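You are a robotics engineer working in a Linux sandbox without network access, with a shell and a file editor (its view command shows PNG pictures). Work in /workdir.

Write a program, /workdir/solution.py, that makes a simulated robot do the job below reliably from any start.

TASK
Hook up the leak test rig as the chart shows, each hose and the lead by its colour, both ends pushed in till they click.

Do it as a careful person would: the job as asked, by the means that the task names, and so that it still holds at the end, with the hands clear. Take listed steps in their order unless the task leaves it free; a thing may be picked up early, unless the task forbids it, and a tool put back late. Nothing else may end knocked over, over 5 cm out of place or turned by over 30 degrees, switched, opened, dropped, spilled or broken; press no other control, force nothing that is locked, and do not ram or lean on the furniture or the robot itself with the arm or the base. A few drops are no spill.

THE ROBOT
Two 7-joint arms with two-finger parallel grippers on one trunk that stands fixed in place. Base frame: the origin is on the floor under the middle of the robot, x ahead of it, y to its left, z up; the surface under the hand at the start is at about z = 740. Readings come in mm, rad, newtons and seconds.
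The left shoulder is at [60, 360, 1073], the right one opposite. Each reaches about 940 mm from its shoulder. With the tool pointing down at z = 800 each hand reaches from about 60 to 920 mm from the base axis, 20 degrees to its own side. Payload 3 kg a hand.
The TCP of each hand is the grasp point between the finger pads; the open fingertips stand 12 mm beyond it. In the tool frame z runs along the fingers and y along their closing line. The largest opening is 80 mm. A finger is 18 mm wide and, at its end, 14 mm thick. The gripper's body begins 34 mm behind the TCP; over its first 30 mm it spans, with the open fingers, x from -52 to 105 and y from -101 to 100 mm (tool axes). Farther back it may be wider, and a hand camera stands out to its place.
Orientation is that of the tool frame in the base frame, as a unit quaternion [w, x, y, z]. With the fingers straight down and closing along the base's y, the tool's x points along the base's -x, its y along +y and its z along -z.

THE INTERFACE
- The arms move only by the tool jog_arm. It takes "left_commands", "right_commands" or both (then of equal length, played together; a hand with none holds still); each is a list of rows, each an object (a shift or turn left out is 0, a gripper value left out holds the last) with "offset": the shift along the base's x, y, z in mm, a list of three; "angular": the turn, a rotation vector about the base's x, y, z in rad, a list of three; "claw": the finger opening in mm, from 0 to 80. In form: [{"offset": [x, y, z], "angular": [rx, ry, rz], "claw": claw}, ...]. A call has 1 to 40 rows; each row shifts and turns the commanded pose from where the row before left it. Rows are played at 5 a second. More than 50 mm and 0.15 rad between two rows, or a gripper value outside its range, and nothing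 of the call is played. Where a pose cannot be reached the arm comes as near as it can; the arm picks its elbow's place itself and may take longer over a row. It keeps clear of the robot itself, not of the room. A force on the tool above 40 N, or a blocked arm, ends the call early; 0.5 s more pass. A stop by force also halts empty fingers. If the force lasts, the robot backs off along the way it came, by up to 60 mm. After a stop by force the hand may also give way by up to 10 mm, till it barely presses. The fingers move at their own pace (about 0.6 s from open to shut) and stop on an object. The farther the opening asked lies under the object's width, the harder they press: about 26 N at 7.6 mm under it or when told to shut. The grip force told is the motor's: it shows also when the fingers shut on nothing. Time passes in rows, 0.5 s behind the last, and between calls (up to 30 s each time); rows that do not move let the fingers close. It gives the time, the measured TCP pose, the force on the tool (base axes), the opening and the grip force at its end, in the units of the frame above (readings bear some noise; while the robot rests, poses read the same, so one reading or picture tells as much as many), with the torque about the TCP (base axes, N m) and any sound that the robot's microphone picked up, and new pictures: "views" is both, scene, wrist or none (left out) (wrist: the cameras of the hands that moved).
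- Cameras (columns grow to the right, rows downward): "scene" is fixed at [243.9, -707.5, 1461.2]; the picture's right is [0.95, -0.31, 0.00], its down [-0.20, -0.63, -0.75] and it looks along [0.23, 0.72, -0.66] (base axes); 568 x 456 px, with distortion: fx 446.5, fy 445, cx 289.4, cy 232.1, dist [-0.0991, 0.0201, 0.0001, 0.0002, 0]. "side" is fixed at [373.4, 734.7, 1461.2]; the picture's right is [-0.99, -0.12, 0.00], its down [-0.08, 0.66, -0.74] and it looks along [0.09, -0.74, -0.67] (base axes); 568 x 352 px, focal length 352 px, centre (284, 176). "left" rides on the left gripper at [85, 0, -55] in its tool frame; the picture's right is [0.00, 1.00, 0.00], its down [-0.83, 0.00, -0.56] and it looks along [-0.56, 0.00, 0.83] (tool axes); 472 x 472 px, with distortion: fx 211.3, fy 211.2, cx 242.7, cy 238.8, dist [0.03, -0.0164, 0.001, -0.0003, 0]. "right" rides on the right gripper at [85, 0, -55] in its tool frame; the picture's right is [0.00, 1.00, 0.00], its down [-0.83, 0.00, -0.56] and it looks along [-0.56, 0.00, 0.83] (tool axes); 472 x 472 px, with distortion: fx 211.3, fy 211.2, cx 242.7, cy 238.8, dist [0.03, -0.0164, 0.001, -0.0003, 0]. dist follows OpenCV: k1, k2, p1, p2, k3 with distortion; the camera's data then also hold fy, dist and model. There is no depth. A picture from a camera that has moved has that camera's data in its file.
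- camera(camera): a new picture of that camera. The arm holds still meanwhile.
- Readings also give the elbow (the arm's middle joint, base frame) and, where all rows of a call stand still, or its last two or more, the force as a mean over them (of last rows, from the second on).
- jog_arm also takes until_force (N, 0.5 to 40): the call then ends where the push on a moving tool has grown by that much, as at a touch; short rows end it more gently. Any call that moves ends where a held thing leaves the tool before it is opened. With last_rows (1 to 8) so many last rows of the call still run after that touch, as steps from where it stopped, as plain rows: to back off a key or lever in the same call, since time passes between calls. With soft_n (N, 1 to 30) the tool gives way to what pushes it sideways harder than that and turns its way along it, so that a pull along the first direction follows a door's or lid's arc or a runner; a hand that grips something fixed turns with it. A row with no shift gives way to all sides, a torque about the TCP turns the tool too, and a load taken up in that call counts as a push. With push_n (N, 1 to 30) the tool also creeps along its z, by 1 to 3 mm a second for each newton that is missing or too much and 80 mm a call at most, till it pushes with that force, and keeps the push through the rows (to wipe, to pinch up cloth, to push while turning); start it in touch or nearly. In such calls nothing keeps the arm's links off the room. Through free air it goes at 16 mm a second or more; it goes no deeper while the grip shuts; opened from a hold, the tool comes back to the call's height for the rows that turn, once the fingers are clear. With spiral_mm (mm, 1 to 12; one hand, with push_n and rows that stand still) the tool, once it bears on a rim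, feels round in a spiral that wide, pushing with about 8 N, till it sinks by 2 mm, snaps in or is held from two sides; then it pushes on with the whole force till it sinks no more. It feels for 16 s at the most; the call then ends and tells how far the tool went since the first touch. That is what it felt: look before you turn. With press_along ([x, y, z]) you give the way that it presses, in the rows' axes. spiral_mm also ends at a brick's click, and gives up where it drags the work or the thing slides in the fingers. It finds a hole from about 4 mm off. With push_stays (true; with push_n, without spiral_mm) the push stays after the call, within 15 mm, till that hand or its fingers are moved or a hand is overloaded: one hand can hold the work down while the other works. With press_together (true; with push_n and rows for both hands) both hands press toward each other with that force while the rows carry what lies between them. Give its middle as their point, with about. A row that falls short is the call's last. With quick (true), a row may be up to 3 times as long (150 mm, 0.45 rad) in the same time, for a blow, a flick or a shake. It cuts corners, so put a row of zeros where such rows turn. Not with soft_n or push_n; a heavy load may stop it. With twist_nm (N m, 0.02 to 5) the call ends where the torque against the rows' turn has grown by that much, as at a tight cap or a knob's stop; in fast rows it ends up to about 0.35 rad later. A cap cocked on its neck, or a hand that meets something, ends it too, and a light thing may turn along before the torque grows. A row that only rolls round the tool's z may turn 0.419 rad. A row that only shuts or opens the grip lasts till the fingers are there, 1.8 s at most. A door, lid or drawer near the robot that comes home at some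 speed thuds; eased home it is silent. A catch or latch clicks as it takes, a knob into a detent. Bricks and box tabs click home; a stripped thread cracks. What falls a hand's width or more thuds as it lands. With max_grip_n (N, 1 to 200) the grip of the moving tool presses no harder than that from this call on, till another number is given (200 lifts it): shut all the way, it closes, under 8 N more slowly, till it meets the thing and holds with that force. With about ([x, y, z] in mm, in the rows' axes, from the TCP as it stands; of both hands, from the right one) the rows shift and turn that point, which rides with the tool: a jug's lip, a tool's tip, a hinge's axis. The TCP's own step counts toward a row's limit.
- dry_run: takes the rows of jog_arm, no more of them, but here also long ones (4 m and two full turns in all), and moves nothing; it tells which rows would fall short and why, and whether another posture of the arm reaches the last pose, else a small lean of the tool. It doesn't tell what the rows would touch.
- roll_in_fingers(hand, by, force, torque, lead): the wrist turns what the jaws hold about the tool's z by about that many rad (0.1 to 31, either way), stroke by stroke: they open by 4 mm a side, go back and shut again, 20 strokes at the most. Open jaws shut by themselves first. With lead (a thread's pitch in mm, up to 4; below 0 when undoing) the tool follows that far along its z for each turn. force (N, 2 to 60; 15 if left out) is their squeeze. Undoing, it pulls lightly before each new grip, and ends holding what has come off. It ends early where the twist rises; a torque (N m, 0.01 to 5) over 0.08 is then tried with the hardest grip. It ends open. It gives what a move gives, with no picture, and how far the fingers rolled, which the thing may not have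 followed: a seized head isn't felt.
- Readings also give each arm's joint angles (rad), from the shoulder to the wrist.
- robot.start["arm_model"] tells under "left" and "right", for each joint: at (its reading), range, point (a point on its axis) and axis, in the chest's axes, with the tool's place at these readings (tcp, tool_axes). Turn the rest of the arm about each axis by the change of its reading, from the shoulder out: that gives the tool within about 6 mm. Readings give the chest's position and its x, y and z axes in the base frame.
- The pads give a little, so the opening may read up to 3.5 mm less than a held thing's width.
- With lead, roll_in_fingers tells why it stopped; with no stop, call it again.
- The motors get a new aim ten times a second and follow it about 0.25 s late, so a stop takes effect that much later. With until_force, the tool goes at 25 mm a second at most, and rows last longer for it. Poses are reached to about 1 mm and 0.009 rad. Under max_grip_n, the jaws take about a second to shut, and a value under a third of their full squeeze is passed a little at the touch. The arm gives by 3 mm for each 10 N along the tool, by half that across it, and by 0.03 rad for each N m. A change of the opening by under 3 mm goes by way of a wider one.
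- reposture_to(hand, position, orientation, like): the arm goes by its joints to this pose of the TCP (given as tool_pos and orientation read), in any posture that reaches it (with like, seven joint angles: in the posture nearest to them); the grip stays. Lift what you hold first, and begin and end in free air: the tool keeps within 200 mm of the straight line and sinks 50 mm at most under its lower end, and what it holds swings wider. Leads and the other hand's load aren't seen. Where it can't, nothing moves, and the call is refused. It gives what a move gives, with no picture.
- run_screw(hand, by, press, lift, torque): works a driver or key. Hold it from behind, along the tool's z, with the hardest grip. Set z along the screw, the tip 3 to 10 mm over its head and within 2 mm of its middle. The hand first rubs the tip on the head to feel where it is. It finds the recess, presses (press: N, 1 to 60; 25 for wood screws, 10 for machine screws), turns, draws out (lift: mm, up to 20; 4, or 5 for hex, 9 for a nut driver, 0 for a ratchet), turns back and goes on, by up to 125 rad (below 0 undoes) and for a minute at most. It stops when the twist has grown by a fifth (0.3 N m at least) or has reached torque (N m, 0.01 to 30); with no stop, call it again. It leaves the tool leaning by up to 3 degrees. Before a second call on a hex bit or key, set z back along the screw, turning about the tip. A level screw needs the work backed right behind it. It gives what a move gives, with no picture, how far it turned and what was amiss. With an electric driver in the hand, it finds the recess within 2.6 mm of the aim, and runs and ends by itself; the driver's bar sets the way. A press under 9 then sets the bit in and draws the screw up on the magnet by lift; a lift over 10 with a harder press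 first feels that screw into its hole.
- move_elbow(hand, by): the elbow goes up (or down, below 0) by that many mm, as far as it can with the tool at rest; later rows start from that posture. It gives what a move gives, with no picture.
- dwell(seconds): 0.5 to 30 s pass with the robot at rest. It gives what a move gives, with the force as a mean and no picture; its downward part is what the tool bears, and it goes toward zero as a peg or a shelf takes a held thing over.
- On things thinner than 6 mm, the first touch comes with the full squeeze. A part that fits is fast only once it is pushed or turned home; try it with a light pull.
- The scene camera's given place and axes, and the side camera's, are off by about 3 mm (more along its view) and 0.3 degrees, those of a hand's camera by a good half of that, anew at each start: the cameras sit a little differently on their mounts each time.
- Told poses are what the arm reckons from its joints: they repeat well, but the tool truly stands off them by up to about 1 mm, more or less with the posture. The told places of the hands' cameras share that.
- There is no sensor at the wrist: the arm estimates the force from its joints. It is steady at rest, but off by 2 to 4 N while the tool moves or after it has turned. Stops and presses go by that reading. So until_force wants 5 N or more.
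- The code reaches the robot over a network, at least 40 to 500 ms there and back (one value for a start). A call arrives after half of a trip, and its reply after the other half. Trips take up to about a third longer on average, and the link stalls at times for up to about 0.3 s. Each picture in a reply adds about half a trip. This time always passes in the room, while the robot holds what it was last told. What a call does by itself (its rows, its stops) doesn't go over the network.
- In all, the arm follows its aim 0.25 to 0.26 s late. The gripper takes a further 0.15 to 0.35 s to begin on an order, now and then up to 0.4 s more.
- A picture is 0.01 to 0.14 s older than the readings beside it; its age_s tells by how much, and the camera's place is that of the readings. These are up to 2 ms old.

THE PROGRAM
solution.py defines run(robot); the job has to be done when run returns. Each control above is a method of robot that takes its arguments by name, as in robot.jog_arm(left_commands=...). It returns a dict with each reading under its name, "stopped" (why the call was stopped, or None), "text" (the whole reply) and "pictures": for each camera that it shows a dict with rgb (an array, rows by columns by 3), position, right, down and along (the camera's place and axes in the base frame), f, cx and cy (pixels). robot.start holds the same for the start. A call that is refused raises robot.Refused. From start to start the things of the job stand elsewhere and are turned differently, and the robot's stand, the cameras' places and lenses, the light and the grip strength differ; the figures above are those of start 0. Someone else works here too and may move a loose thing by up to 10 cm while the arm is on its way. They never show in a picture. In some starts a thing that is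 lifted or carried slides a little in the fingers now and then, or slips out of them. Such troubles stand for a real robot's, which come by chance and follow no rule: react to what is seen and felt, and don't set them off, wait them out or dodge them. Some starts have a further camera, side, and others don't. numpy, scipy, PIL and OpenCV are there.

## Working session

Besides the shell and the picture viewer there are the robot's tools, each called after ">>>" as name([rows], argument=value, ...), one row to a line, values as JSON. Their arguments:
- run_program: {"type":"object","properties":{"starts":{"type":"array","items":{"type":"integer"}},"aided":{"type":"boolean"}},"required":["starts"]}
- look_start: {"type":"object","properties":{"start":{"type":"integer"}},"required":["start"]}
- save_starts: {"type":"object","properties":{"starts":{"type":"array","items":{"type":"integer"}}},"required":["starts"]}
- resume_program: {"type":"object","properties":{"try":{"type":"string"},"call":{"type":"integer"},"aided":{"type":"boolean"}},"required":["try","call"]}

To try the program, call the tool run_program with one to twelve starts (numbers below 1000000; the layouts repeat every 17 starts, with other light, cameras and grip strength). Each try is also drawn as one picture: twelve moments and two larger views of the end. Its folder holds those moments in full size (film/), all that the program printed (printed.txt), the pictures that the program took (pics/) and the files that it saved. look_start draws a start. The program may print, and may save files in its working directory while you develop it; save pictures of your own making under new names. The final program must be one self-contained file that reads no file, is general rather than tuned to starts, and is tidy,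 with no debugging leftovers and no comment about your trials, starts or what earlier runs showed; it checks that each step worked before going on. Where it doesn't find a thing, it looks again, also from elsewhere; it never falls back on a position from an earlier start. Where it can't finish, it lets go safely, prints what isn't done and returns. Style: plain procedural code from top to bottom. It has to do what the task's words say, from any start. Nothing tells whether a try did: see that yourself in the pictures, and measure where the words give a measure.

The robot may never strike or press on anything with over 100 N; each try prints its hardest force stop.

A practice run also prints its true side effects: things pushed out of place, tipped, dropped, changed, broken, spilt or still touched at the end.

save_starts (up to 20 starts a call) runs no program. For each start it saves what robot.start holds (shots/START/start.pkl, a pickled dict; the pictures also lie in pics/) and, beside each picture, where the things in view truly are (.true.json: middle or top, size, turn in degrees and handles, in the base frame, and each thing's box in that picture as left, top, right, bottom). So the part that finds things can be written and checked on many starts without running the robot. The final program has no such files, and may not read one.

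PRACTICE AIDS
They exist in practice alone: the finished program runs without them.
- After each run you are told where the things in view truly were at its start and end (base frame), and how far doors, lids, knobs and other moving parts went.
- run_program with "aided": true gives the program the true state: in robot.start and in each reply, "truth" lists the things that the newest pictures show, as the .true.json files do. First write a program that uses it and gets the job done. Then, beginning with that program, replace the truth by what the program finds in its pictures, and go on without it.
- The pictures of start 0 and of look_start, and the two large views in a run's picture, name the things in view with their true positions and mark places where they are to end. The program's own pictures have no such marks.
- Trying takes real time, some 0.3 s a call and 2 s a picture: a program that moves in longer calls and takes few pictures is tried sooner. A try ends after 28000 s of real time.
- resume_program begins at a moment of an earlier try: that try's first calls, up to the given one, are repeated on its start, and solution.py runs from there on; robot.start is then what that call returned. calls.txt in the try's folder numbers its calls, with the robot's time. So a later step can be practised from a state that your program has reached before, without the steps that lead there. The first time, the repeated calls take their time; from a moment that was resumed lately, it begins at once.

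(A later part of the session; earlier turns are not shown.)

```bash
cd /workdir && cat src/p3*.py src/p4*.py
```

```text
# ---------------------------------------------------------------- the rig and its chart

def port_score(picture, centres):
    """How much the picture looks like a port (hole, brass disc, dark rim, panel) at each centre."""
    rings = np.array([(0.0, 1, 0.0, 0.0), (2.0, 4, 0.1, 0.1), (6.3, 12, 0.75, 1.0),
                      (10.3, 12, 0.3, 0.2), (14.5, 12, 1.0, 0.0)])
    counts = rings[:, 1].astype(int)
    radius, _, light, brass = np.repeat(rings, counts, 0).T
    angles = np.concatenate([2 * np.pi * (np.arange(count) + 0.5) / count for count in counts])
    offsets = np.stack([0 * radius, radius * np.cos(angles), radius * np.sin(angles)], -1)
    log = np.log(picture.rgb + 12)
    features = np.dstack([log.mean(2), log[..., :2].mean(2) - log[..., 2], open_view(picture)])
    values = sample(features, project(picture, centres[..., None, :] + offsets))
    score = 0
    for channel, pattern in enumerate((light, brass)):
        seen = values[..., channel] - values[..., channel].mean(-1, keepdims=True)
        pattern = (pattern - pattern.mean()) / np.linalg.norm(pattern - pattern.mean())
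        score = score + seen @ pattern / np.sqrt((seen * seen).sum(-1) + 0.04 ** 2 * len(pattern)) / 2
    return score * (values[..., 2].min(-1) > 0.5)


def best_port(picture, near):
    """The best place for a port close to a point and at its height, and its score."""
    for steps in (np.arange(-12, 12.1, 1.0), np.arange(-1, 1.1, 0.2)):
        centres = near + grid(steps, steps, [0]).reshape(-1, 3)
        score = port_score(picture, centres)
        near = centres[score.argmax()]
    return near, score.max()


def row_of_ports(pictures):
    """The ports that show in one straight row, from left to right."""
    centres = grid(np.arange(400, 900, 2.5), np.arange(-650, 650, 2.5), [PORT_HEIGHT])[:, :, 0]
    score = np.max([[port_score(picture, part) for part in np.split(centres, 8)] for picture in pictures], 0)
    score = np.concatenate(score)
    found = tuple(peaks(score, 15, 0.35)[:40].T)
    places, weights = centres[found], score[found]
    best = np.zeros(len(places), bool)
    for first in places:
        for second in places:
            if second[1] - first[1] > 200:
                inside = np.abs((places - first)[:, :2] @ unit(heading_of(second - first) + 90)) < 9
                if weights[inside].sum() > weights[best].sum():
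                    best = inside
    places = places[best][:PORTS]
    return places[np.argsort(-places[:, 1])]


def measure_ports(job, pictures, ports):
    """The ports' places that fit all pictures best. Notes how far each camera sits shifted and turned on its hand."""
    doubt = np.r_[np.tile((1.7, 1.7, 2.5, 0.003, 0.003, 0.003), len(HANDS)), np.full(2 * PORTS, 10)]
    rows, offsets = [np.diag(0.6 / doubt)], [np.zeros(len(doubt))]
    for picture, (number, port) in product(pictures, enumerate(ports)):
        seen, score = best_port(picture, port)
        ray = seen - picture.place
        if score > 0.6 and ray[0] > 0.3 * np.linalg.norm(ray):
            across = np.eye(3) - np.outer(ray, ray) / (ray @ ray)
            by_mount, by_port = np.zeros((len(HANDS), 6, 3)), np.zeros((PORTS, 2, 3))
            by_mount[HANDS.index(picture.hand)] = -np.vstack([picture.axes, np.cross(picture.axes, ray)])
            by_port[number] = np.eye(3)[:2]
            rows.append(across @ np.vstack([*by_mount, *by_port]).T)
            offsets.append(across @ (seen - port))
    mounts, shifts = np.split(np.linalg.lstsq(np.vstack(rows), np.concatenate(offsets), rcond=None)[0], [6 * len(HANDS)])
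    job.mounts = dict(zip(HANDS, mounts.reshape(-1, 2, 3)))
    return ports + np.insert(shifts.reshape(-1, 2), 2, 0, 1)


def set_frame(job, ports):
    """Put the rig's frame on the row of ports, and note the room that the rig takes up."""
    turn = Rotation.from_euler("z", -np.arctan(np.polyfit(ports[:, 1], ports[:, 0], 1)[0])).as_matrix()
    along = (ports - ports.mean(0)) @ turn[:, 1]
    origin = ports.mean(0) + turn[:, 1] * (along[0] + along[-1]) / 2 - (0, 0, PORT_HEIGHT)
    job.ports = (ports - origin) @ turn * (0, 1, 0) + (0, 0, PORT_HEIGHT)
    job.origin, job.axes = job.origin + job.axes @ origin, job.axes @ turn
    job.aim = {hand: ((tcp - origin) @ turn, turn.T @ axes) for hand, (tcp, axes) in job.aim.items()}
    y = job.ports[:, 1]
    job.boxes = [((0, y[0] - 39, 0), (80, y[0] + 39, 82)),              # tank: block
                 ((10, y[0] - 30, 0), (70, y[0] + 30, 148)),            # tank: dome
                 ((26, y[0] - 18, 0), (60, y[0] + 18, 157)),            # tank: top
                 ((0, y[1] - 39, 0), (80, y[1] + 39, 140)),             # regulator
                 ((0, y[6] - 30, 0), (140, y[2] + 30, 137)),            # meter
                 ((-2, y[9] - 36, 0), (120, y[7] + 36, 100)),           # chamber
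                 ((80, y[9] - 40, 0), (450, y[0] + 40, 200)),           # chart: foot
                 ((160, y[9] - 40, 0), (450, y[0] + 40, 370)),          # chart: top
                 ((260, -1500, 250), (450, 1500, 1000))]                # bins and wall


def find_rig(job):
    """Find the row of ports, looking again from elsewhere till all of them show, and measure it from more sides."""
    pictures, ports = [], []
    for x, y, z in ((400, 200, 260), (380, 130, 220), (430, 280, 240)):
        for hand in HANDS:
            travel(job, hand, (x, SIDE[hand] * y, z, 180, -15), claw=80)
            pictures.append(take_picture(job, hand))
        ports = row_of_ports(pictures)
        if len(ports) == PORTS:
            break
    else:
        raise Trouble("the ports were not found")
    middle = np.array([*ports.mean(0)[:2], 0, 0, 0])
    for hand, other in (HANDS, HANDS[::-1]):
        take_posture(job, other, middle + look_pose(other))
        for pose in (look_pose(hand, 0), (-170, 100 * SIDE[hand], HIGH, 90 * SIDE[hand], 20)):
            take_posture(job, hand, middle + pose)
            pictures.append(take_picture(job, hand))
    set_frame(job, measure_ports(job, pictures, ports))


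def wiring_in(picture):
    """The colours of the chart's ten lines from left to right, as most scans across them give them."""
    votes = Counter()
    across = np.arange(480, -480, -1.5)
    for slope in np.arange(-0.3, 0.31, 0.03):
        points = grid([250.0], across, np.arange(60, 360, 2.0))[0].transpose(1, 0, 2)
        points[..., 2] += slope * across
        tints = tints_at(picture, points, slice(len(COLOURS)))
        for scan in np.where(tints.max(-1) > 0.4, tints.argmax(-1), -1):
            runs = [(colour, len(list(run))) for colour, run in groupby(scan)]
            lines = [COLOURS[colour] if length < 12 else None for colour, length in runs if colour >= 0 and length > 1]
            for first in range(len(lines) - PORTS + 1):
                if all(lines[first:first + PORTS].count(colour) == 2 for colour in COLOURS):
                    votes[tuple(lines[first:first + PORTS])] += 1
    (best, most), (_, next_most) = (votes.most_common(2) + [(None, 0)] * 2)[:2]
    return best if most >= 5 and most > 2 * next_most else None


def read_chart(job):
    """Note each colour's inner and outer port, and the side to which its hose belongs."""
    for x, y, z in ((-20, 0, 340), (20, 90, 330), (20, -90, 330), (-70, 0, 330)):
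        travel(job, "left", (x, y, z, 180, -45))
        wiring = wiring_in(find_tints(take_picture(job, "left"), 41))
        if wiring:
            break
    else:
        raise Trouble("the chart could not be read")
    for colour in COLOURS:
        inner, outer = sorted((port for port in range(PORTS) if wiring[port] == colour),
                              key=lambda port: abs(job.ports[port, 1]))
        job.hoses[colour] = SimpleNamespace(colour=colour, ports=(inner, outer), side=np.sign(inner - outer),
                                            ends=[], line=None, under=set(), pulls=[], misses=[])


# ---------------------------------------------------------------- finding the hoses

def coupling_score(picture, colour, poses):
    """How much the picture looks like a coupling of a colour at each pose (x, y, z, heading of the pin)."""
    own, brass = COLOURS.index(colour), COLOURS.index("yellow")
    parts = [(own, 1.0, grid(np.linspace(-12, 12, 7), (-6, -2, 2, 6))),          # body
             (own, -0.5, grid(np.linspace(-12, 12, 4), (-13.5, 13.5))),           # beside it
             (own, -0.3, grid((17.5,), (-8, -6, 6, 8))),                          # before it
             (own, -0.3, grid((-17.5,), (-7, -3, 3, 7))),                         # ferrule
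             (brass, 0.3, grid((18, 21, 23), (-1, 1))),                           # pin
             (own, 0.25, grid((-28, -32, -36, -40), (0,))),                       # hose
             (own, -0.25, grid((35, 39, 43), (0,)))]                              # beyond the pin
    offsets = [offsets.reshape(-1, 2) for _, _, offsets in parts]
    weights = np.concatenate([np.tile(np.eye(2)[int(channel != own)] * weight / len(part), (len(part), 1))
                              for (channel, weight, _), part in zip(parts, offsets)])
    tints = tints_at(picture, beside(poses, np.vstack(offsets)), [own, brass])
    return (tints * weights).sum((-1, -2))


def beside(poses, offsets):
    """The points that lie so far ahead and to the left of each pose (x, y, z, heading, ...)."""
    poses = np.asarray(poses, float)[..., None, :]
    flat = poses[..., :2] + offsets[:, :1] * unit(poses[..., 3]) + offsets[:, 1:] * unit(poses[..., 3] + 90)
    return np.concatenate([flat, np.broadcast_to(poses[..., 2:3], flat[..., :1].shape)], -1)


def fit_coupling(picture, colour, near, reach, swing):
    """The coupling's best pose within reach mm and swing degrees of a pose, and its score."""
    for shifts, turns in ((np.arange(-reach, reach + 0.1, 2), np.arange(-swing, swing + 0.1, 10)),
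                          (np.arange(-3, 3.1, 0.5), np.arange(-10, 11, 2))):
        poses = near + grid(shifts, shifts, [0], turns).reshape(-1, 4)
        score = coupling_score(picture, colour, poses)
        near = poses[score.argmax()]
    near = np.average(poses, 0, np.exp((score - score.max()) / 0.02))
    return np.array([*near[:3], wrap(near[3])]), score.max()


def nearest_view(pictures, points):
    """For each point, the number of the nearest picture that has it in open view."""
    return np.argmin([np.linalg.norm(points - picture.place, axis=-1) + 5000 * (1 - tints_at(picture, points, -1))
                      for picture in pictures], 0)


def find_bench(job, pictures):
    """The bench's front, left and right edges: the first sharp and lasting steps in colour."""
    def edge(points, way):
        picture = pictures[np.bincount(nearest_view(pictures, points[len(points) // 2])).argmax()]
        level = np.percentile(np.log(sample(picture.rgb, project(picture, points)) + 5), 70, 1)
        level = ndimage.median_filter(level, (41, 1), mode="reflect")
        steps = np.flatnonzero(np.abs(level[6:] - level[:-6]).max(1) > 0.2)
        return points[steps[0] + 4 if len(steps) else -1, 0, way]

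    front = edge(grid(np.arange(-150, -450, -1.0), np.arange(-150, 150, 5), [0])[:, :, 0], 0)
    left, right = (edge(grid(np.arange(front + 30, -40, 4), side * np.arange(450, 800.0), [0])[:, :, 0]
                        .transpose(1, 0, 2), 1) for side in (1, -1))
    job.bench = SimpleNamespace(front=front, left=left, right=right)


def edge_room(job, x, y):
    """How far places are from the bench's nearest edge; below 0 beyond it."""
    return np.minimum(x - job.bench.front, np.minimum(y - job.bench.right, job.bench.left - y))


def bench_map(job, pictures):
    """The bench seen from above: each cell's place, and its share of each colour."""
    cells = grid(np.arange(job.bench.front + 3, 160, CELL), np.arange(job.bench.right + 3, job.bench.left - 3, CELL),
                 [4.0])[:, :, 0]
    view = nearest_view(pictures, cells)
    tints = np.zeros((*cells.shape[:2], len(COLOURS)), np.float32)
    for number, picture in enumerate(pictures):
        tints[view == number] = tints_at(picture, cells[view == number], slice(len(COLOURS)))
    tints[(cells[..., 0] > 6) & (np.abs(cells[..., 1]) < job.ports[0, 1] + 130)] = 0
    return cells, tints


def loose_couplings(pictures, cells, tint, colour, count, plugs):
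    """The poses of up to count couplings of a colour that lie on the bench."""
    blobs = cv2.GaussianBlur(cv2.erode(tint, np.ones((4, 4))), (0, 0), 2.5)
    fits = []
    for cell in peaks(blobs, 9, 0.15)[:7]:
        near = np.array([*cells[tuple(cell)][:2], RADIUS + 1, 0])
        if all(np.linalg.norm(near[:2] - plug) > 35 for plug in plugs):
            fits.append(fit_coupling(pictures[nearest_view(pictures, near[None, :3])[0]], colour, near, 6, 175))
    found = []
    for pose, score in sorted(fits, key=lambda fit: -fit[1]):
        if score > SURE and all(np.linalg.norm(pose[:2] - other[:2]) > 17 for other in found):
            found.append(pose)
    return found[:count]


def trace_hose(cells, tint, start, end=None):
    """The way along a colour from one place to another, or else to where the colour ends."""
    number = np.arange(tint.size).reshape(tint.shape)
    cost = 1 + 30 * (1 - np.minimum(cv2.GaussianBlur(tint, (0, 0), 0.8) / 0.55, 1)) ** 2 + 2 * (1 - tint)
    pairs = [(number[1:], number[:-1], 1), (number[:, 1:], number[:, :-1], 1),
             (number[1:, 1:], number[:-1, :-1], 1.41), (number[1:, :-1], number[:-1, 1:], 1.41)]
    first, second = (np.concatenate([pair[k].ravel() for pair in pairs]) for k in (0, 1))
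    length = np.concatenate([np.full(pair[0].size, pair[2] * CELL / 2) for pair in pairs])
    graph = coo_matrix((length * (cost.flat[first] + cost.flat[second]), (first, second)), (tint.size, tint.size))
    places = cells[..., :2].reshape(-1, 2)
    total, before = dijkstra(graph, False, np.linalg.norm(places - start, axis=1).argmin(), True)
    if end is None:
        way = [np.argmax(total * (total < 5 * HOSE) * (tint.ravel() > 0.6))]
    else:
        way = [np.linalg.norm(places - end, axis=1).argmin()]
    while before[way[-1]] >= 0:
        way.append(before[way[-1]])
    smooth = ndimage.gaussian_filter1d(places[way[::-1]], 2.5, axis=0, mode="nearest")
    return np.vstack([start, smooth, places[way[0]]])


def resample(points):
    """Points one link apart along a line."""
    along = np.concatenate([[0], np.cumsum(np.linalg.norm(np.diff(points, axis=0), axis=1))])
    marks = np.linspace(0, along[-1], max(int(round(along[-1] / LINK)), 2) + 1)
    return np.stack([np.interp(marks, along, points[:, k]) for k in (0, 1)], 1)


def seen_on_bench(pictures, point):
    """Where on the bench map a point above the bench shows."""
    place = pictures[nearest_view(pictures, point[None])[0]].place
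    return (place + (point - place) * (place[2] - 4) / (place[2] - point[2]))[:2]


def loose_ends(job, hose):
    return [end for end, port in enumerate(hose.ports) if port not in job.plugged]


def find_hose(job, hose, pictures, cells, tints):
    """Note a hose's loose couplings and its line from end to end. Tells whether all of it was seen.

    End 0 is for the inner port and end 1 for the outer one. An end is None if it is plugged in or not seen.
    A part that hangs over the bench's edge is taken to lie flat beyond it.
    """
    tint, plugged = tints[..., COLOURS.index(hose.colour)], [port in job.plugged for port in hose.ports]
    plugs = [job.ports[port] for port in hose.ports if port in job.plugged]
    loose = loose_couplings(pictures, cells, tint, hose.colour, 2 - len(plugs),
                            [seen_on_bench(pictures, plug - (BODY / 2, 0, 0)) for plug in plugs])
    loose.sort(key=lambda pose: hose.side * pose[1])
    tails = [pose[:2] for pose in loose] + [seen_on_bench(pictures, plug - (BODY + FERRULE, 0, 0)) for plug in plugs]
    hose.ends, hose.line = [None, None], None
    if not tails:
        return False
    way = resample(trace_hose(cells, tint, *tails))
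    if len(tails) == 1 and edge_room(job, *way[-1]) < 15:
        hanging = max(HOSE + BODY + 2 * FERRULE - LINK * (len(way) - 1), LINK)
        way = resample(np.vstack([way, way[-1] + hanging * unit(heading_of(way[-1] - way[-3]))]))
    hose.line = way
    for pose, stub in zip(loose, (way[:5], way[:-6:-1])):
        if unit(pose[3]) @ (stub[-1] - stub[0]) > 0:
            pose[3] = wrap(pose[3] + 180)
    hose.ends = (loose + [None, None])[:2]
    starts_at_outer_end = plugged[0] == bool(loose) if any(plugged) else hose.side * (way[0, 1] - way[-1, 1]) > 0
    if starts_at_outer_end and len(loose) < 2 and not all(plugged):
        hose.ends, hose.line = hose.ends[::-1], hose.line[::-1]
    return len(tails) == 2


def crossings(chains, other):
    """Which rods of chains cross which rods of another chain, and where. Points are complex numbers."""
    starts, rods, others = chains[..., :-1, None], np.diff(chains)[..., None], np.diff(other)
    apart, slant = (other[:-1] - starts).conj(), (rods.conj() * others).imag + 1e-9
    along, along_other = (apart * others).imag / slant, (apart * rods).imag / slant
    return (along >= 0) & (along < 1) & (along_other >= 0) & (along_other < 1), along


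def note_layers(job, pictures):
    """Note for each hose which others lie across it."""
    hoses = [hose for hose in job.hoses.values() if hose.line is not None]
    for hose in hoses:
        hose.under = set()
    for pair in combinations(hoses, 2):
        line = pair[0].line
        crossed, along = crossings(line @ (1, 1j), pair[1].line @ (1, 1j))
        for rod, share in zip(np.nonzero(crossed)[0], along[crossed]):
            points = grid((-2, 0, 2), (-2, 0, 2), [0]).reshape(-1, 3) + (*line[rod] + share * (line[rod + 1] - line[rod]), 5)
            picture = pictures[nearest_view(pictures, points)[0]]
            lower, upper = sorted(pair, key=lambda hose: tints_at(picture, points, COLOURS.index(hose.colour)).sum())
            lower.under.add(upper.colour)


def look_pose(hand, y=410.0, x=-134.0):
    """A pose from which a hand looks down on the bench; as given, the one where it waits while idle."""
    return np.array([x, y * SIDE[hand], HIGH, 180, 4])


def go_to_look(job, hand, *place):
    pose = look_pose(hand, *place)
    if np.abs(where(job, hand, 180) - pose).max() > 5:
        take_posture(job, hand, pose)
    if job.reading[hand + "_finger_gap"] < 70:
        set_fingers(job, hand, 80)


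def survey(job, hand):
    """Find all hoses anew, looking again from elsewhere if an end does not show. The given hand moves first."""
    other = HANDS[hand == "left"]
    for middle, outer, x in ((0, 410, -134), (90, 330, -100), (-70, 480, -150)):
        pictures = []
        for looker, y in ((hand, middle), (hand, outer), (other, outer)):
            go_to_look(job, looker, y, x)
            pictures.append(find_tints(take_picture(job, looker), 51))
        if job.bench is None:
            find_bench(job, pictures)
        check_plugs(job, pictures)
        maps = [(views, *bench_map(job, views)) for views in (pictures, pictures[:1])]
        seen = [find_hose(job, hose, *maps[not loose_ends(job, hose)]) for hose in job.hoses.values()]
        note_layers(job, pictures)
        if all(seen):
            break
    for looker in HANDS:
        go_to_look(job, looker)


def check_plugs(job, pictures):
    """Strike off the ports whose couplings no longer sit in them."""
    for hose in job.hoses.values():
        for port in job.plugged & set(hose.ports):
            seat = np.array([-BODY / 2, *job.ports[port, 1:], 0])
            pose, score = fit_coupling(pictures[nearest_view(pictures, seat[None, :3])[0]], hose.colour, seat, 14, 0)
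            if score < 0.35:
                job.plugged.discard(port)
```

```bash
cd /workdir && cat src/p5*.py
```

```text
# ---------------------------------------------------------------- planning

def hand_points():
    """Points on the outside of a hand, in the tool's frame."""
    ring = unit(np.arange(0, 360, 22.5))
    return np.vstack([box_points((-9, 9), (-28, 28), (12, -10), 28),                     # fingertips
                      box_points((-28, 28), (-101, 101), (-34, -100), 24),               # body
                      box_points((-52, -40), (-22, 22), (-46, -82), 24),                 # connector
                      [(x, y, z) for x, z in ((75, -64), (95, -51), (111, -70), (93, -84)) for y in (-21, 0, 21)],
                      np.insert(60 * ring, 2, -100, 1), np.insert(85 * ring, 2, -135, 1)])


HAND_POINTS = hand_points()


def hand_room(job, poses, plugs=()):
    """The least distance between the rig and a hand at each pose."""
    poses = np.asarray(poses, float)
    points = poses[..., None, :3] + HAND_POINTS @ np.swapaxes(tool_axes(poses), -1, -2)
    return distance_to_rig(job, points, plugs).min(-1)


def touch_height(lean):
    """The TCP's height when the fingertips touch the bench."""
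    return 12 * np.cos(np.radians(lean)) + 9 * np.abs(np.sin(np.radians(lean)))


def at_height(pose, z):
    return np.array([pose[0], pose[1], z, pose[3], pose[4]])


def clutter(job, hose, index, span, lines=True):
    """Discs (x, y, radius) that cover the couplings and the hoses' lines, but for a span round an index on one hose."""
    discs = [np.array([(1e4, 1e4, 0.0)])]
    for other in job.hoses.values():
        if other.line is None:
            continue
        kept = (np.abs(np.arange(len(other.line)) - index) > span) | (other is not hose)
        discs.append(np.insert(other.line[kept & lines], 2, 4.0, 1))
        for pose, counts in zip(other.ends, kept[[0, -1]]):
            if pose is not None and counts:
                along = np.array([-20, -7, 0, 7, 19, 26])
                discs.append(np.column_stack([pose[:2] + along[:, None] * unit(pose[3]), (4, 9, 9, 9, 4, 4)]))
    return np.vstack(discs)


def room_in(discs, poses, behind, ahead, aside):
    """The least distance between the discs and a patch of bench around each pose."""
    poses = np.asarray(poses, float)[..., None, :]
    offset = discs[:, :2] - poses[..., :2]
    along, across = ((offset * unit(poses[..., 3] + turn)).sum(-1) for turn in (0, 90))
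    beyond = np.maximum(-behind - along, along - ahead), np.abs(across) - np.asarray(aside)[..., None]
    outside = np.hypot(*np.maximum(beyond, 0)) + np.minimum(np.maximum(*beyond), 0)
    return (outside - discs[:, 2]).min(-1)


def grasp_of(couplings, lean):
    """The poses in which the hand takes couplings (x, y, z, heading) to plug them in."""
    place = couplings[..., :2] - GRIP_BACK * unit(couplings[..., 3])
    return np.stack(np.broadcast_arrays(place[..., 0], place[..., 1], touch_height(lean), couplings[..., 3], lean), -1)


def grasp_room(job, hose, end, grasps):
    """How far other things lie from the fingers at each grasp, and from the coupling that they take."""
    discs = clutter(job, hose, end * (len(hose.line) - 1), 8)
    return np.minimum(room_in(discs, grasps, 13, 14, 27), room_in(discs, grasps, 28, 30, 4))


def seated_poses(job, port):
    """The hand's poses with a coupling home in a port, at up to two leans that let the camera clear the device."""
    poses = np.array([(-BODY / 2 - GRIP_BACK, job.ports[port, 1], touch_height(lean) + PORT_HEIGHT - RADIUS + 1, 0, lean)
                      for lean in (35, 20, 39)])
    room = hand_room(SimpleNamespace(**{**vars(job), "plugged": set()}), poses)
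    return poses[room >= min(4, room.max())][:2]


def missed_at(hose, kind, place):
    """Whether a kind of hold has failed more than once at this place of a hose."""
    return sum(missed == kind and np.linalg.norm(spot[:2] - place[:2]) < 15 for missed, spot in hose.misses) > 1


def plan_carry(job, port, coupling):
    """How an arm takes a coupling and carries it before a port, or None if neither can."""
    for seated, upright in product(seated_poses(job, port), (15, 0, 30)):
        grasp = grasp_of(coupling, seated[4])
        if hand_room(job, grasp) < 7 or edge_room(job, *coupling[:2]) < 8:
            continue
        lifted, before = at_height(grasp, CARRY) - (0, 0, 0, 0, upright * (grasp[0] < -115)), np.array([STAND_OFF, *seated[1:]])
        over = at_height(before, CARRY) - (4, 0, 0, 0, upright)
        detours = [[np.array([min(x, lifted[0]), *lifted[1:]]),
                    np.array([x, (lifted[1] + over[1]) / 2, CARRY, grasp[3] / 3, over[4]])] for x in (-135, -200)]
        carries = [[lifted, *detour, over, before] for detour in ([], *detours)]
        for carry in [carry for carry in carries if hand_room(job, between([grasp, *carry], 15, 8)).min() > 6][:1]:
            arm = choose_arm(job, [grasp, *carry, seated + (6, 0, 0, 0, 0)])
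            if arm:
                return SimpleNamespace(pose=grasp, carry=carry, **vars(arm))
    return None


def spot_of(port, coupling):
    """A key for roughly how a coupling lies."""
    return port, *np.round(coupling[[0, 1, 3]] / (24, 50, 25))


def can_carry(job, port, coupling):
    """Whether a coupling that lies about so can be carried to a port."""
    spot = spot_of(port, coupling)
    if spot not in job.spots:
        job.spots[spot] = plan_carry(job, port, coupling) is not None
    return job.spots[spot]


def plan_plug(job, hose, end):
    """A plan to plug in an end of a hose, or None if its coupling cannot be taken where it lies."""
    coupling = hose.ends[end]
    if coupling is None or missed_at(hose, "plug", coupling) or grasp_room(job, hose, end, grasp_of(coupling, 35)) < 1:
        return None
    carry = plan_carry(job, hose.ports[end], coupling)
    job.spots[spot_of(hose.ports[end], coupling)] = carry is not None
    return carry and SimpleNamespace(kind="plug", hose=hose, end=end, at_end=True, anchor=coupling, gap=26, **vars(carry))


def holds_at(job, hose, index):
    """The ways to get hold of a hose at a point: gripping its coupling, pinching it, or pressing on it to drag it.

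    Upright fingers that grip a coupling may stand on other hoses.
    """
    line, at_end, holds = hose.line, index in (0, len(hose.line) - 1), []
    anchor = hose.ends[index > 0] if at_end else np.array([*line[index], 3, heading_of(line[index - 2] - line[index + 2])])
    if anchor is None or edge_room(job, *anchor[:2]) < 8:
        return []
    everything, couplings = (clutter(job, hose, index, 7 if at_end else 4, lines) for lines in (True, False))

    def add(kind, turn, lean, behind, gap, cost):
        pose = np.array([*anchor[:2] - behind * unit(turn), touch_height(lean), wrap(turn), lean])
        free, raised = (room_in(discs, pose, 11, 11, gap / 2 + 14) for discs in (everything, couplings))
        if free < 1 and (kind == "grip" and lean == 0 or kind == "press" and at_end):
            free, cost = raised, cost + 25
        room = hand_room(job, pose)
        if room > (3 if kind == "press" else 7) and free > 1 and not missed_at(hose, kind, anchor):
            holds.append(SimpleNamespace(kind=kind, hose=hose, index=index, at_end=at_end, anchor=anchor, pose=pose,
                                         gap=gap, cost=cost + 2 * max(9 - free, 0) + max(15 - room, 0)))

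    for skew, flip in product((0, 20, -20, 40, -40), (0, 180)):
        if not at_end:
            add("pinch", anchor[3] + skew + flip, 0, 0, 16 + abs(skew) / 2.2, 20 + abs(skew) / 2)
        elif abs(skew) < 30:
            for lean in (0, 35):
                add("grip", anchor[3] + skew + flip, lean, lean / 12, 26 + abs(skew) / 2, abs(skew) / 2 + lean / 10)
    leaning = [(180, -20), (180, -29), (0, 35), (0, 43)] if anchor[0] > -110 else []
    for turn, lean in [(anchor[3] + 90, 0), (anchor[3] - 90, 0), *leaning]:
        add("press", turn, lean, (18 if at_end else 5) * np.sin(np.radians(lean)), 0, 55 + abs(lean) / 3)
    return holds


def holds_for(job, hose):
    """The best hold that an arm can reach on each stretch of a hose, not close to a plugged end."""
    margins = [17 if port in job.plugged else 5 for port in hose.ports]
    inner = np.arange(margins[0], len(hose.line) - margins[1], 2)
    for stretch in [[0], [len(hose.line) - 1], *np.split(inner, range(3, len(inner), 3))]:
        holds = sorted((hold for index in stretch for hold in holds_at(job, hose, index)), key=lambda hold: hold.cost)
        for hold in holds[:4] + holds[4::3]:
            if choose_arm(job, [hold.pose, hold.pose + (0, 0, 10, 0, 0)]):
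                hold.cost += 25 * sum(abs(hold.index - index) < 8 for index in hose.pulls[-4:])
                yield hold
                break


def moves_for(job, hold):
    """Some moves (x, y, turn) worth weighing for a hold."""
    hose, x = hold.hose, hold.anchor[0]
    moves = job.random.uniform((job.bench.front + 38 - x, -170, -70), (-60 - x, 170, 70), (500, 3))
    if hold.kind == "press":
        moves[:, 2] = 0
    elif hold.index > len(hose.line) / 2 and hose.ports[0] not in job.plugged:
        moves[::2, 1] += 300 * hose.side
    for port, length in zip(hose.ports, (hold.index, len(hose.line) - hold.index)):
        if port in job.plugged:
            plug = job.ports[port, :2] - (BODY + FERRULE, 0)
            slack = max(LINK * length - 80, np.linalg.norm(hold.anchor[:2] - plug))
            moves = moves[np.linalg.norm(hold.anchor[:2] + moves[:, :2] - plug, axis=1) <= slack]
    drops = hold.pose + np.insert(moves, [2, 3], 0, 1)
    reach = np.min([out_of_reach(job, hand, drops) + out_of_reach(job, hand, hold.pose) for hand in HANDS], 0)
    return moves[(np.hypot(moves[:, 0], moves[:, 1]) > 25) & (reach < 10)]


def share_of(moves, share):
    """So much of moves (x, y, turn) as is done at a share of the way: the hose leaves the devices early."""
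    early = np.where(moves[..., 0] < 0, min(1, 3 * share), share)
    return np.stack([moves[..., 0] * early, moves[..., 1] * share, moves[..., 2] * share], -1)


def chain_of(line):
    """The joints of the chain of rods that stands for a hose, as complex numbers."""
    return np.interp(np.linspace(0, len(line) - 1, RODS + 1), np.arange(len(line)), line @ (1, 1j))


def dragged(job, hold, moves):
    """How a hose lies at the stages of each move of a hold, taking it for a springy chain that rubs on the bench."""
    hose, start = hold.hose, chain_of(hold.hose.line)
    lengths, angles = np.abs(np.diff(start)), np.unwrap(np.angle(np.diff(start)))
    middle, at = hose.line[hold.index] @ (1, 1j), hold.index * RODS / (len(hose.line) - 1)
    held = [round(at)] if hold.kind == "press" else min(int(at), RODS - 1) + np.arange(2)
    tied = 5.0 * np.isin(np.arange(RODS + 1), [ends for port, ends in zip(hose.ports, ((0, 1), (RODS - 1, RODS)))
                                               if port in job.plugged])
    weight = np.r_[4, np.ones(RODS - 1), 4]
    lifted = 1 if hold.kind == "press" else np.clip(np.abs(np.arange(RODS + 1) - at) / 1.5 - 0.5, 0.02, 1)
    stiffness, bend = 300 if hose.colour == "black" else 900, np.diff(np.eye(RODS + 2)[2:], axis=0)
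    before_joint, damped = np.tri(RODS + 1, RODS, -1), stiffness * bend.T @ bend + np.diag([0, 0] + [1000] * RODS)
    state = np.tile(np.r_[start[0].real, start[0].imag, angles], (len(moves), 1))
    stages = [np.tile(start, (len(moves), 1))]
    for share in np.arange(1, 12) / 9:
        chains = stages[-1]
        goal, firm, rub = np.where(tied > 0, start, chains), tied.copy(), weight
        if share <= 1:
            x, y, turn = share_of(moves, share).T[..., None]
            goal[:, held] = middle + x + 1j * y + (start[held] - middle) * np.exp(1j * np.radians(turn))
            firm[held], rub = 50, weight * lifted
        for least_slip in (10, 1):
            swings = 1j * before_joint * (lengths * np.exp(1j * state[:, 2:]))[:, None]
            jacobian = np.concatenate([np.broadcast_to([1, 1j], (len(moves), RODS + 1, 2)), swings], 2)
            pull = jacobian.conj().transpose(0, 2, 1) * (firm + rub / (np.abs(chains - stages[-1]) + least_slip))[:, None]
            spring = stiffness * (state @ bend.T - 0.3 * np.diff(angles)) @ bend
            state = state + np.linalg.solve((pull @ jacobian).real + damped,
                                            (pull @ (goal - chains)[..., None]).real - spring[..., None])[..., 0]
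            chains = state[:, :1] + 1j * state[:, 1:2] + (lengths * np.exp(1j * state[:, 2:])) @ before_joint.T
        stages.append(chains)
    return np.array(stages)


def other_hoses(job, hose):
    return [other for other in job.hoses.values() if other is not hose and other.line is not None]


def snag_cost(job, hold, stages):
    """A charge for each move by how far it drags other hoses along.

    Hoses catch on each other where a crossing comes or goes, unless a lifted coupling passes over a lower hose.
    """
    to_go = np.abs(np.diff(stages, axis=0)).max(2)[::-1].cumsum(0)[::-1]
    cost = np.zeros(stages.shape[1])
    for other in other_hoses(job, hold.hose):
        line = chain_of(other.line)
        changes = np.abs(np.diff(crossings(stages, line)[0].sum((2, 3)), axis=0))
        if hold.kind == "grip" and other.colour not in hold.hose.under:
            changes -= crossings(stages[..., -bool(hold.index)].T, line)[0].sum(2).T
        cost += ((20 + to_go / 2) * (changes > 0)).max(0)
    return cost


def couplings_of(chains, end):
    """The poses of the couplings at one end of chains."""
    tip, inner = (chains[:, -1], chains[:, -2]) if end else (chains[:, 0], chains[:, 1])
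    return np.column_stack([tip.real, tip.imag, np.full(len(tip), RADIUS + 1), np.degrees(np.angle(tip - inner))])


def waiting_hoses(job):
    """The hoses whose inner ends are still to be plugged in, from the outermost port inward."""
    return sorted((hose for hose in job.hoses.values() if hose.ports[0] not in job.plugged),
                  key=lambda hose: -abs(job.ports[hose.ports[0], 1]))


def room_to_take(job, hose, end, chains):
    """The hand's room at an end of each chain, once the inner ends that come before it are plugged in."""
    ports = [other.ports[0] for other in waiting_hoses(job)]
    earlier = ports[:ports.index(hose.ports[end])] if hose.ports[end] in ports else []
    return hand_room(job, grasp_of(couplings_of(chains, end), seated_poses(job, hose.ports[end])[0][4]), earlier)


def astray_by(job, hose, chains):
    """How far each chain reaches past its inner port toward the other side, or has its inner end short of it."""
    past = hose.side * (job.ports[hose.ports[0], 1] - chains.imag)
    return np.maximum(past.max(1), -past[:, 0])


def end_cost(job, hose, end, chains):
    """How badly an end of each chain lies for being taken and plugged in."""
    seated = seated_poses(job, hose.ports[end])[0]
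    grasps = grasp_of(couplings_of(chains, end), seated[4])
    hands = [hand for hand in HANDS if out_of_reach(job, hand, seated) < 5] or HANDS
    reach = [out_of_reach(job, hand, grasps, 35) + out_of_reach(job, hand, grasps + (0, 0, 80, 0, 0)) for hand in hands]
    return (3 * np.clip(18 - room_to_take(job, hose, end, chains), 0, 90)
            + 4 * np.clip(14 - grasp_room(job, hose, end, grasps), 0, 20) + np.min(reach, 0)
            + 0.1 * np.abs(grasps[:, 0] + 175) + 0.5 * np.maximum(np.abs(grasps[:, 3]) - 100, 0)
            + 0.15 * np.abs(grasps[:, 1] - seated[1] - hose.side * (20, 110)[end]))


def short_by(job, hose, chains):
    """How far the outer end of each chain is from being drawn out to the hose's own side."""
    parking = np.clip(job.ports[hose.ports[0], 1] + hose.side * HOSE, job.bench.right + 120, job.bench.left - 120)
    return np.maximum(hose.side * (parking - chains[:, -1].imag), 0)


def lane_of(job, hose):
    """The x at which a hose is to wait, in the order in which the hoses of its side lie behind each other."""
    depth = chain_of(hose.line).real[RODS // 2:].mean()
    return job.bench.front / 2 - 38 + sum(27 * np.sign(depth - chain_of(other.line).real[RODS // 2:].mean())
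                                          for other in other_hoses(job, hose) if other.side == hose.side)


def tangle_cost(job, hose, chains):
    """How often each chain crosses hoses that are not plugged in, and most of all those of the other side."""
    return sum((25 if other.side == hose.side else 70) * crossings(chains, chain_of(other.line))[0].sum((1, 2))
               for other in other_hoses(job, hose) if len(loose_ends(job, other)) == 2)


def shape_cost(job, hose, chains):
    """How bent each chain is, how near to the bench's edges, and how much it is in the way of the other hoses."""
    x, y, rods = chains.real, chains.imag, np.diff(chains)
    points = np.concatenate([chains, chains[:, :-1] + rods / 3, chains[:, 1:] - rods / 3], 1)
    edge = edge_room(job, x, y)
    cost = (3 * np.maximum(30 - edge.min(1), 0) + 2 * np.maximum(50 - edge[:, [0, -1]], 0).sum(1)
            + 2 * np.maximum(x + 10, 0).max(1) + 40 * (np.angle(rods[:, 1:] / rods[:, :-1]) ** 2).sum(1))
    for other in other_hoses(job, hose):
        cost += 2 * (np.abs(chains[..., None] - other.line[::2] @ (1, 1j)).min(2) < 30).sum(1)
        cost += sum(2 * np.clip(38 - np.abs(points - coupling[:2] @ (1, 1j)).min(1), 0, 18)
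                    for coupling in other.ends if coupling is not None)
    return cost


def lying_cost(job, hose, chains):
    """How badly each chain leaves a hose for being plugged in."""
    ends, cost = loose_ends(job, hose), shape_cost(job, hose, chains)
    if 0 in ends:
        cost += np.maximum(astray_by(job, hose, chains) - 20, 0)
    if len(ends) == 2:
        cost += (0.5 * short_by(job, hose, chains) + 0.5 * np.abs(chains.real - lane_of(job, hose)).mean(1)
                 + tangle_cost(job, hose, chains))
    return cost + sum(weight * end_cost(job, hose, end, chains) for weight, end in zip((1, 0.25), ends))


def pull_options(job, hose):
    """Ways to move a hose, best first, each with its gain and how it leaves the coupling to be plugged in next."""
    end, options, present = loose_ends(job, hose)[0], {}, lying_cost(job, hose, chain_of(hose.line)[None])[0]
    for hold in holds_for(job, hose):
        moves = moves_for(job, hold)
        if not len(moves):
            continue
        stages = dragged(job, hold, moves)
        snags = snag_cost(job, hold, stages)
        landing = room_in(clutter(job, hose, 0, np.inf), hold.pose + np.insert(moves, [2, 3], 0, 1), 11, 11, 27)
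        doubt = 0.04 + 0.008 * min(hold.index, len(hose.line) - hold.index)
        gains = present - (lying_cost(job, hose, stages[-1]) + snags + doubt * np.hypot(moves[:, 0], moves[:, 1])
                           + 0.1 * np.abs(moves[:, 2]) + 2 * np.clip(5 - landing, 0, 15))
        for gain, snag, change, coupling in zip(gains, snags, moves, couplings_of(stages[-1], end)):
            key = hold.index, snag > 0, spot_of(end, coupling)
            if key not in options or gain > options[key].gain:
                options[key] = SimpleNamespace(gain=gain, snag=snag, hold=hold, change=change, coupling=coupling)
    return sorted(options.values(), key=lambda option: option.hold.cost - option.gain)


def plan_pull(job, hose, gain, snag=np.inf):
    """A plan to move a hose so that it lies better by a gain, with so much snagging at most. None if there is none.

    Moves after which the next end can be carried to its port are preferred.
    """
    if hose.colour not in job.options:
        job.options[hose.colour] = pull_options(job, hose)
    options, hopeful = [option for option in job.options[hose.colour] if option.snag <= snag], []
    end = loose_ends(job, hose)[0]
    port, coupling = hose.ports[end], hose.ends[end]
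    if coupling is not None:
        stuck = missed_at(hose, "plug", coupling) or not can_carry(job, port, coupling)
        hopeful = [option for option in options if job.spots.get(spot_of(port, option.coupling), True)
                   and option.gain > max(gain - 100 * stuck, options[0].gain - 70)]
    for option in join((option for option in hopeful[:30] if can_carry(job, port, option.coupling)),
                       [option for option in options if option.gain > gain][:20]):
        hold, lift = option.hold, 0 if option.hold.kind == "press" else LIFT
        carry = [hold.pose + np.insert(share_of(option.change, share), [2, 3], (lift, 0)) for share in (0, 1 / 3, 1)]
        path = [hold.pose, *carry, at_height(carry[-1], hold.pose[2])]
        arm = hand_room(job, between(path, 15, 8)).min() > 3 and choose_arm(job, path)
        if arm:
            return SimpleNamespace(**vars(hold), **vars(arm), carry=carry)
    return None


def in_the_way(job, hose):
    """Whether a hose has yet to be drawn out to its own side, with room for the hand at its inner end."""
    chain, patience = chain_of(hose.line)[None], 15 * len(hose.pulls)
    if len(loose_ends(job, hose)) == 2 and (short_by(job, hose, chain) > 90 + patience or tangle_cost(job, hose, chain) >= 70):
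        return True
    return astray_by(job, hose, chain) > 60 + patience or room_to_take(job, hose, 0, chain) < 8


def plans_for(job):
    """The steps to try, the most urgent first; None stands for one that cannot be planned.

    First the hoses are drawn apart and away from the devices, so that none will have to be threaded round another.
    Then the inner ends are plugged in from the outermost port inward, and last the outer ends from the innermost out.
    """
    hoses = [hose for hose in job.hoses.values() if hose.line is not None and loose_ends(job, hose)]
    for hose in hoses:
        if edge_room(job, *hose.line[[0, -1]].T).min() < 15 and len(hose.pulls) < 12:
            yield plan_pull(job, hose, 30)
    waiting = [hose for hose in waiting_hoses(job) if hose.line is not None]
    for snag, hose in product((0, np.inf), sorted(waiting, key=lambda hose: hose.line[:, 0].mean())):
        if len(hose.pulls) < 8 and in_the_way(job, hose):
            yield plan_pull(job, hose, 30, snag)
    outer = sorted((hose for hose in hoses if loose_ends(job, hose) == [1]), key=lambda hose: abs(job.ports[hose.ports[1], 1]))
    for hose in waiting + outer:
        end = loose_ends(job, hose)[0]
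        yield plan_plug(job, hose, end)
        if len(hose.pulls) < 12:
            yield plan_pull(job, hose, 20)
            for other in hoses:
                if other is not hose and np.linalg.norm(other.line - hose.line[-end], axis=1).min() < 40:
                    yield plan_pull(job, other, 20)
    for gain, hose in product((0, -60, -200), sorted(hoses, key=lambda hose: len(hose.pulls))):
        yield plan_pull(job, hose, gain)


def next_plan(job):
    job.options = {}
    return next(filter(None, plans_for(job)), None)
```

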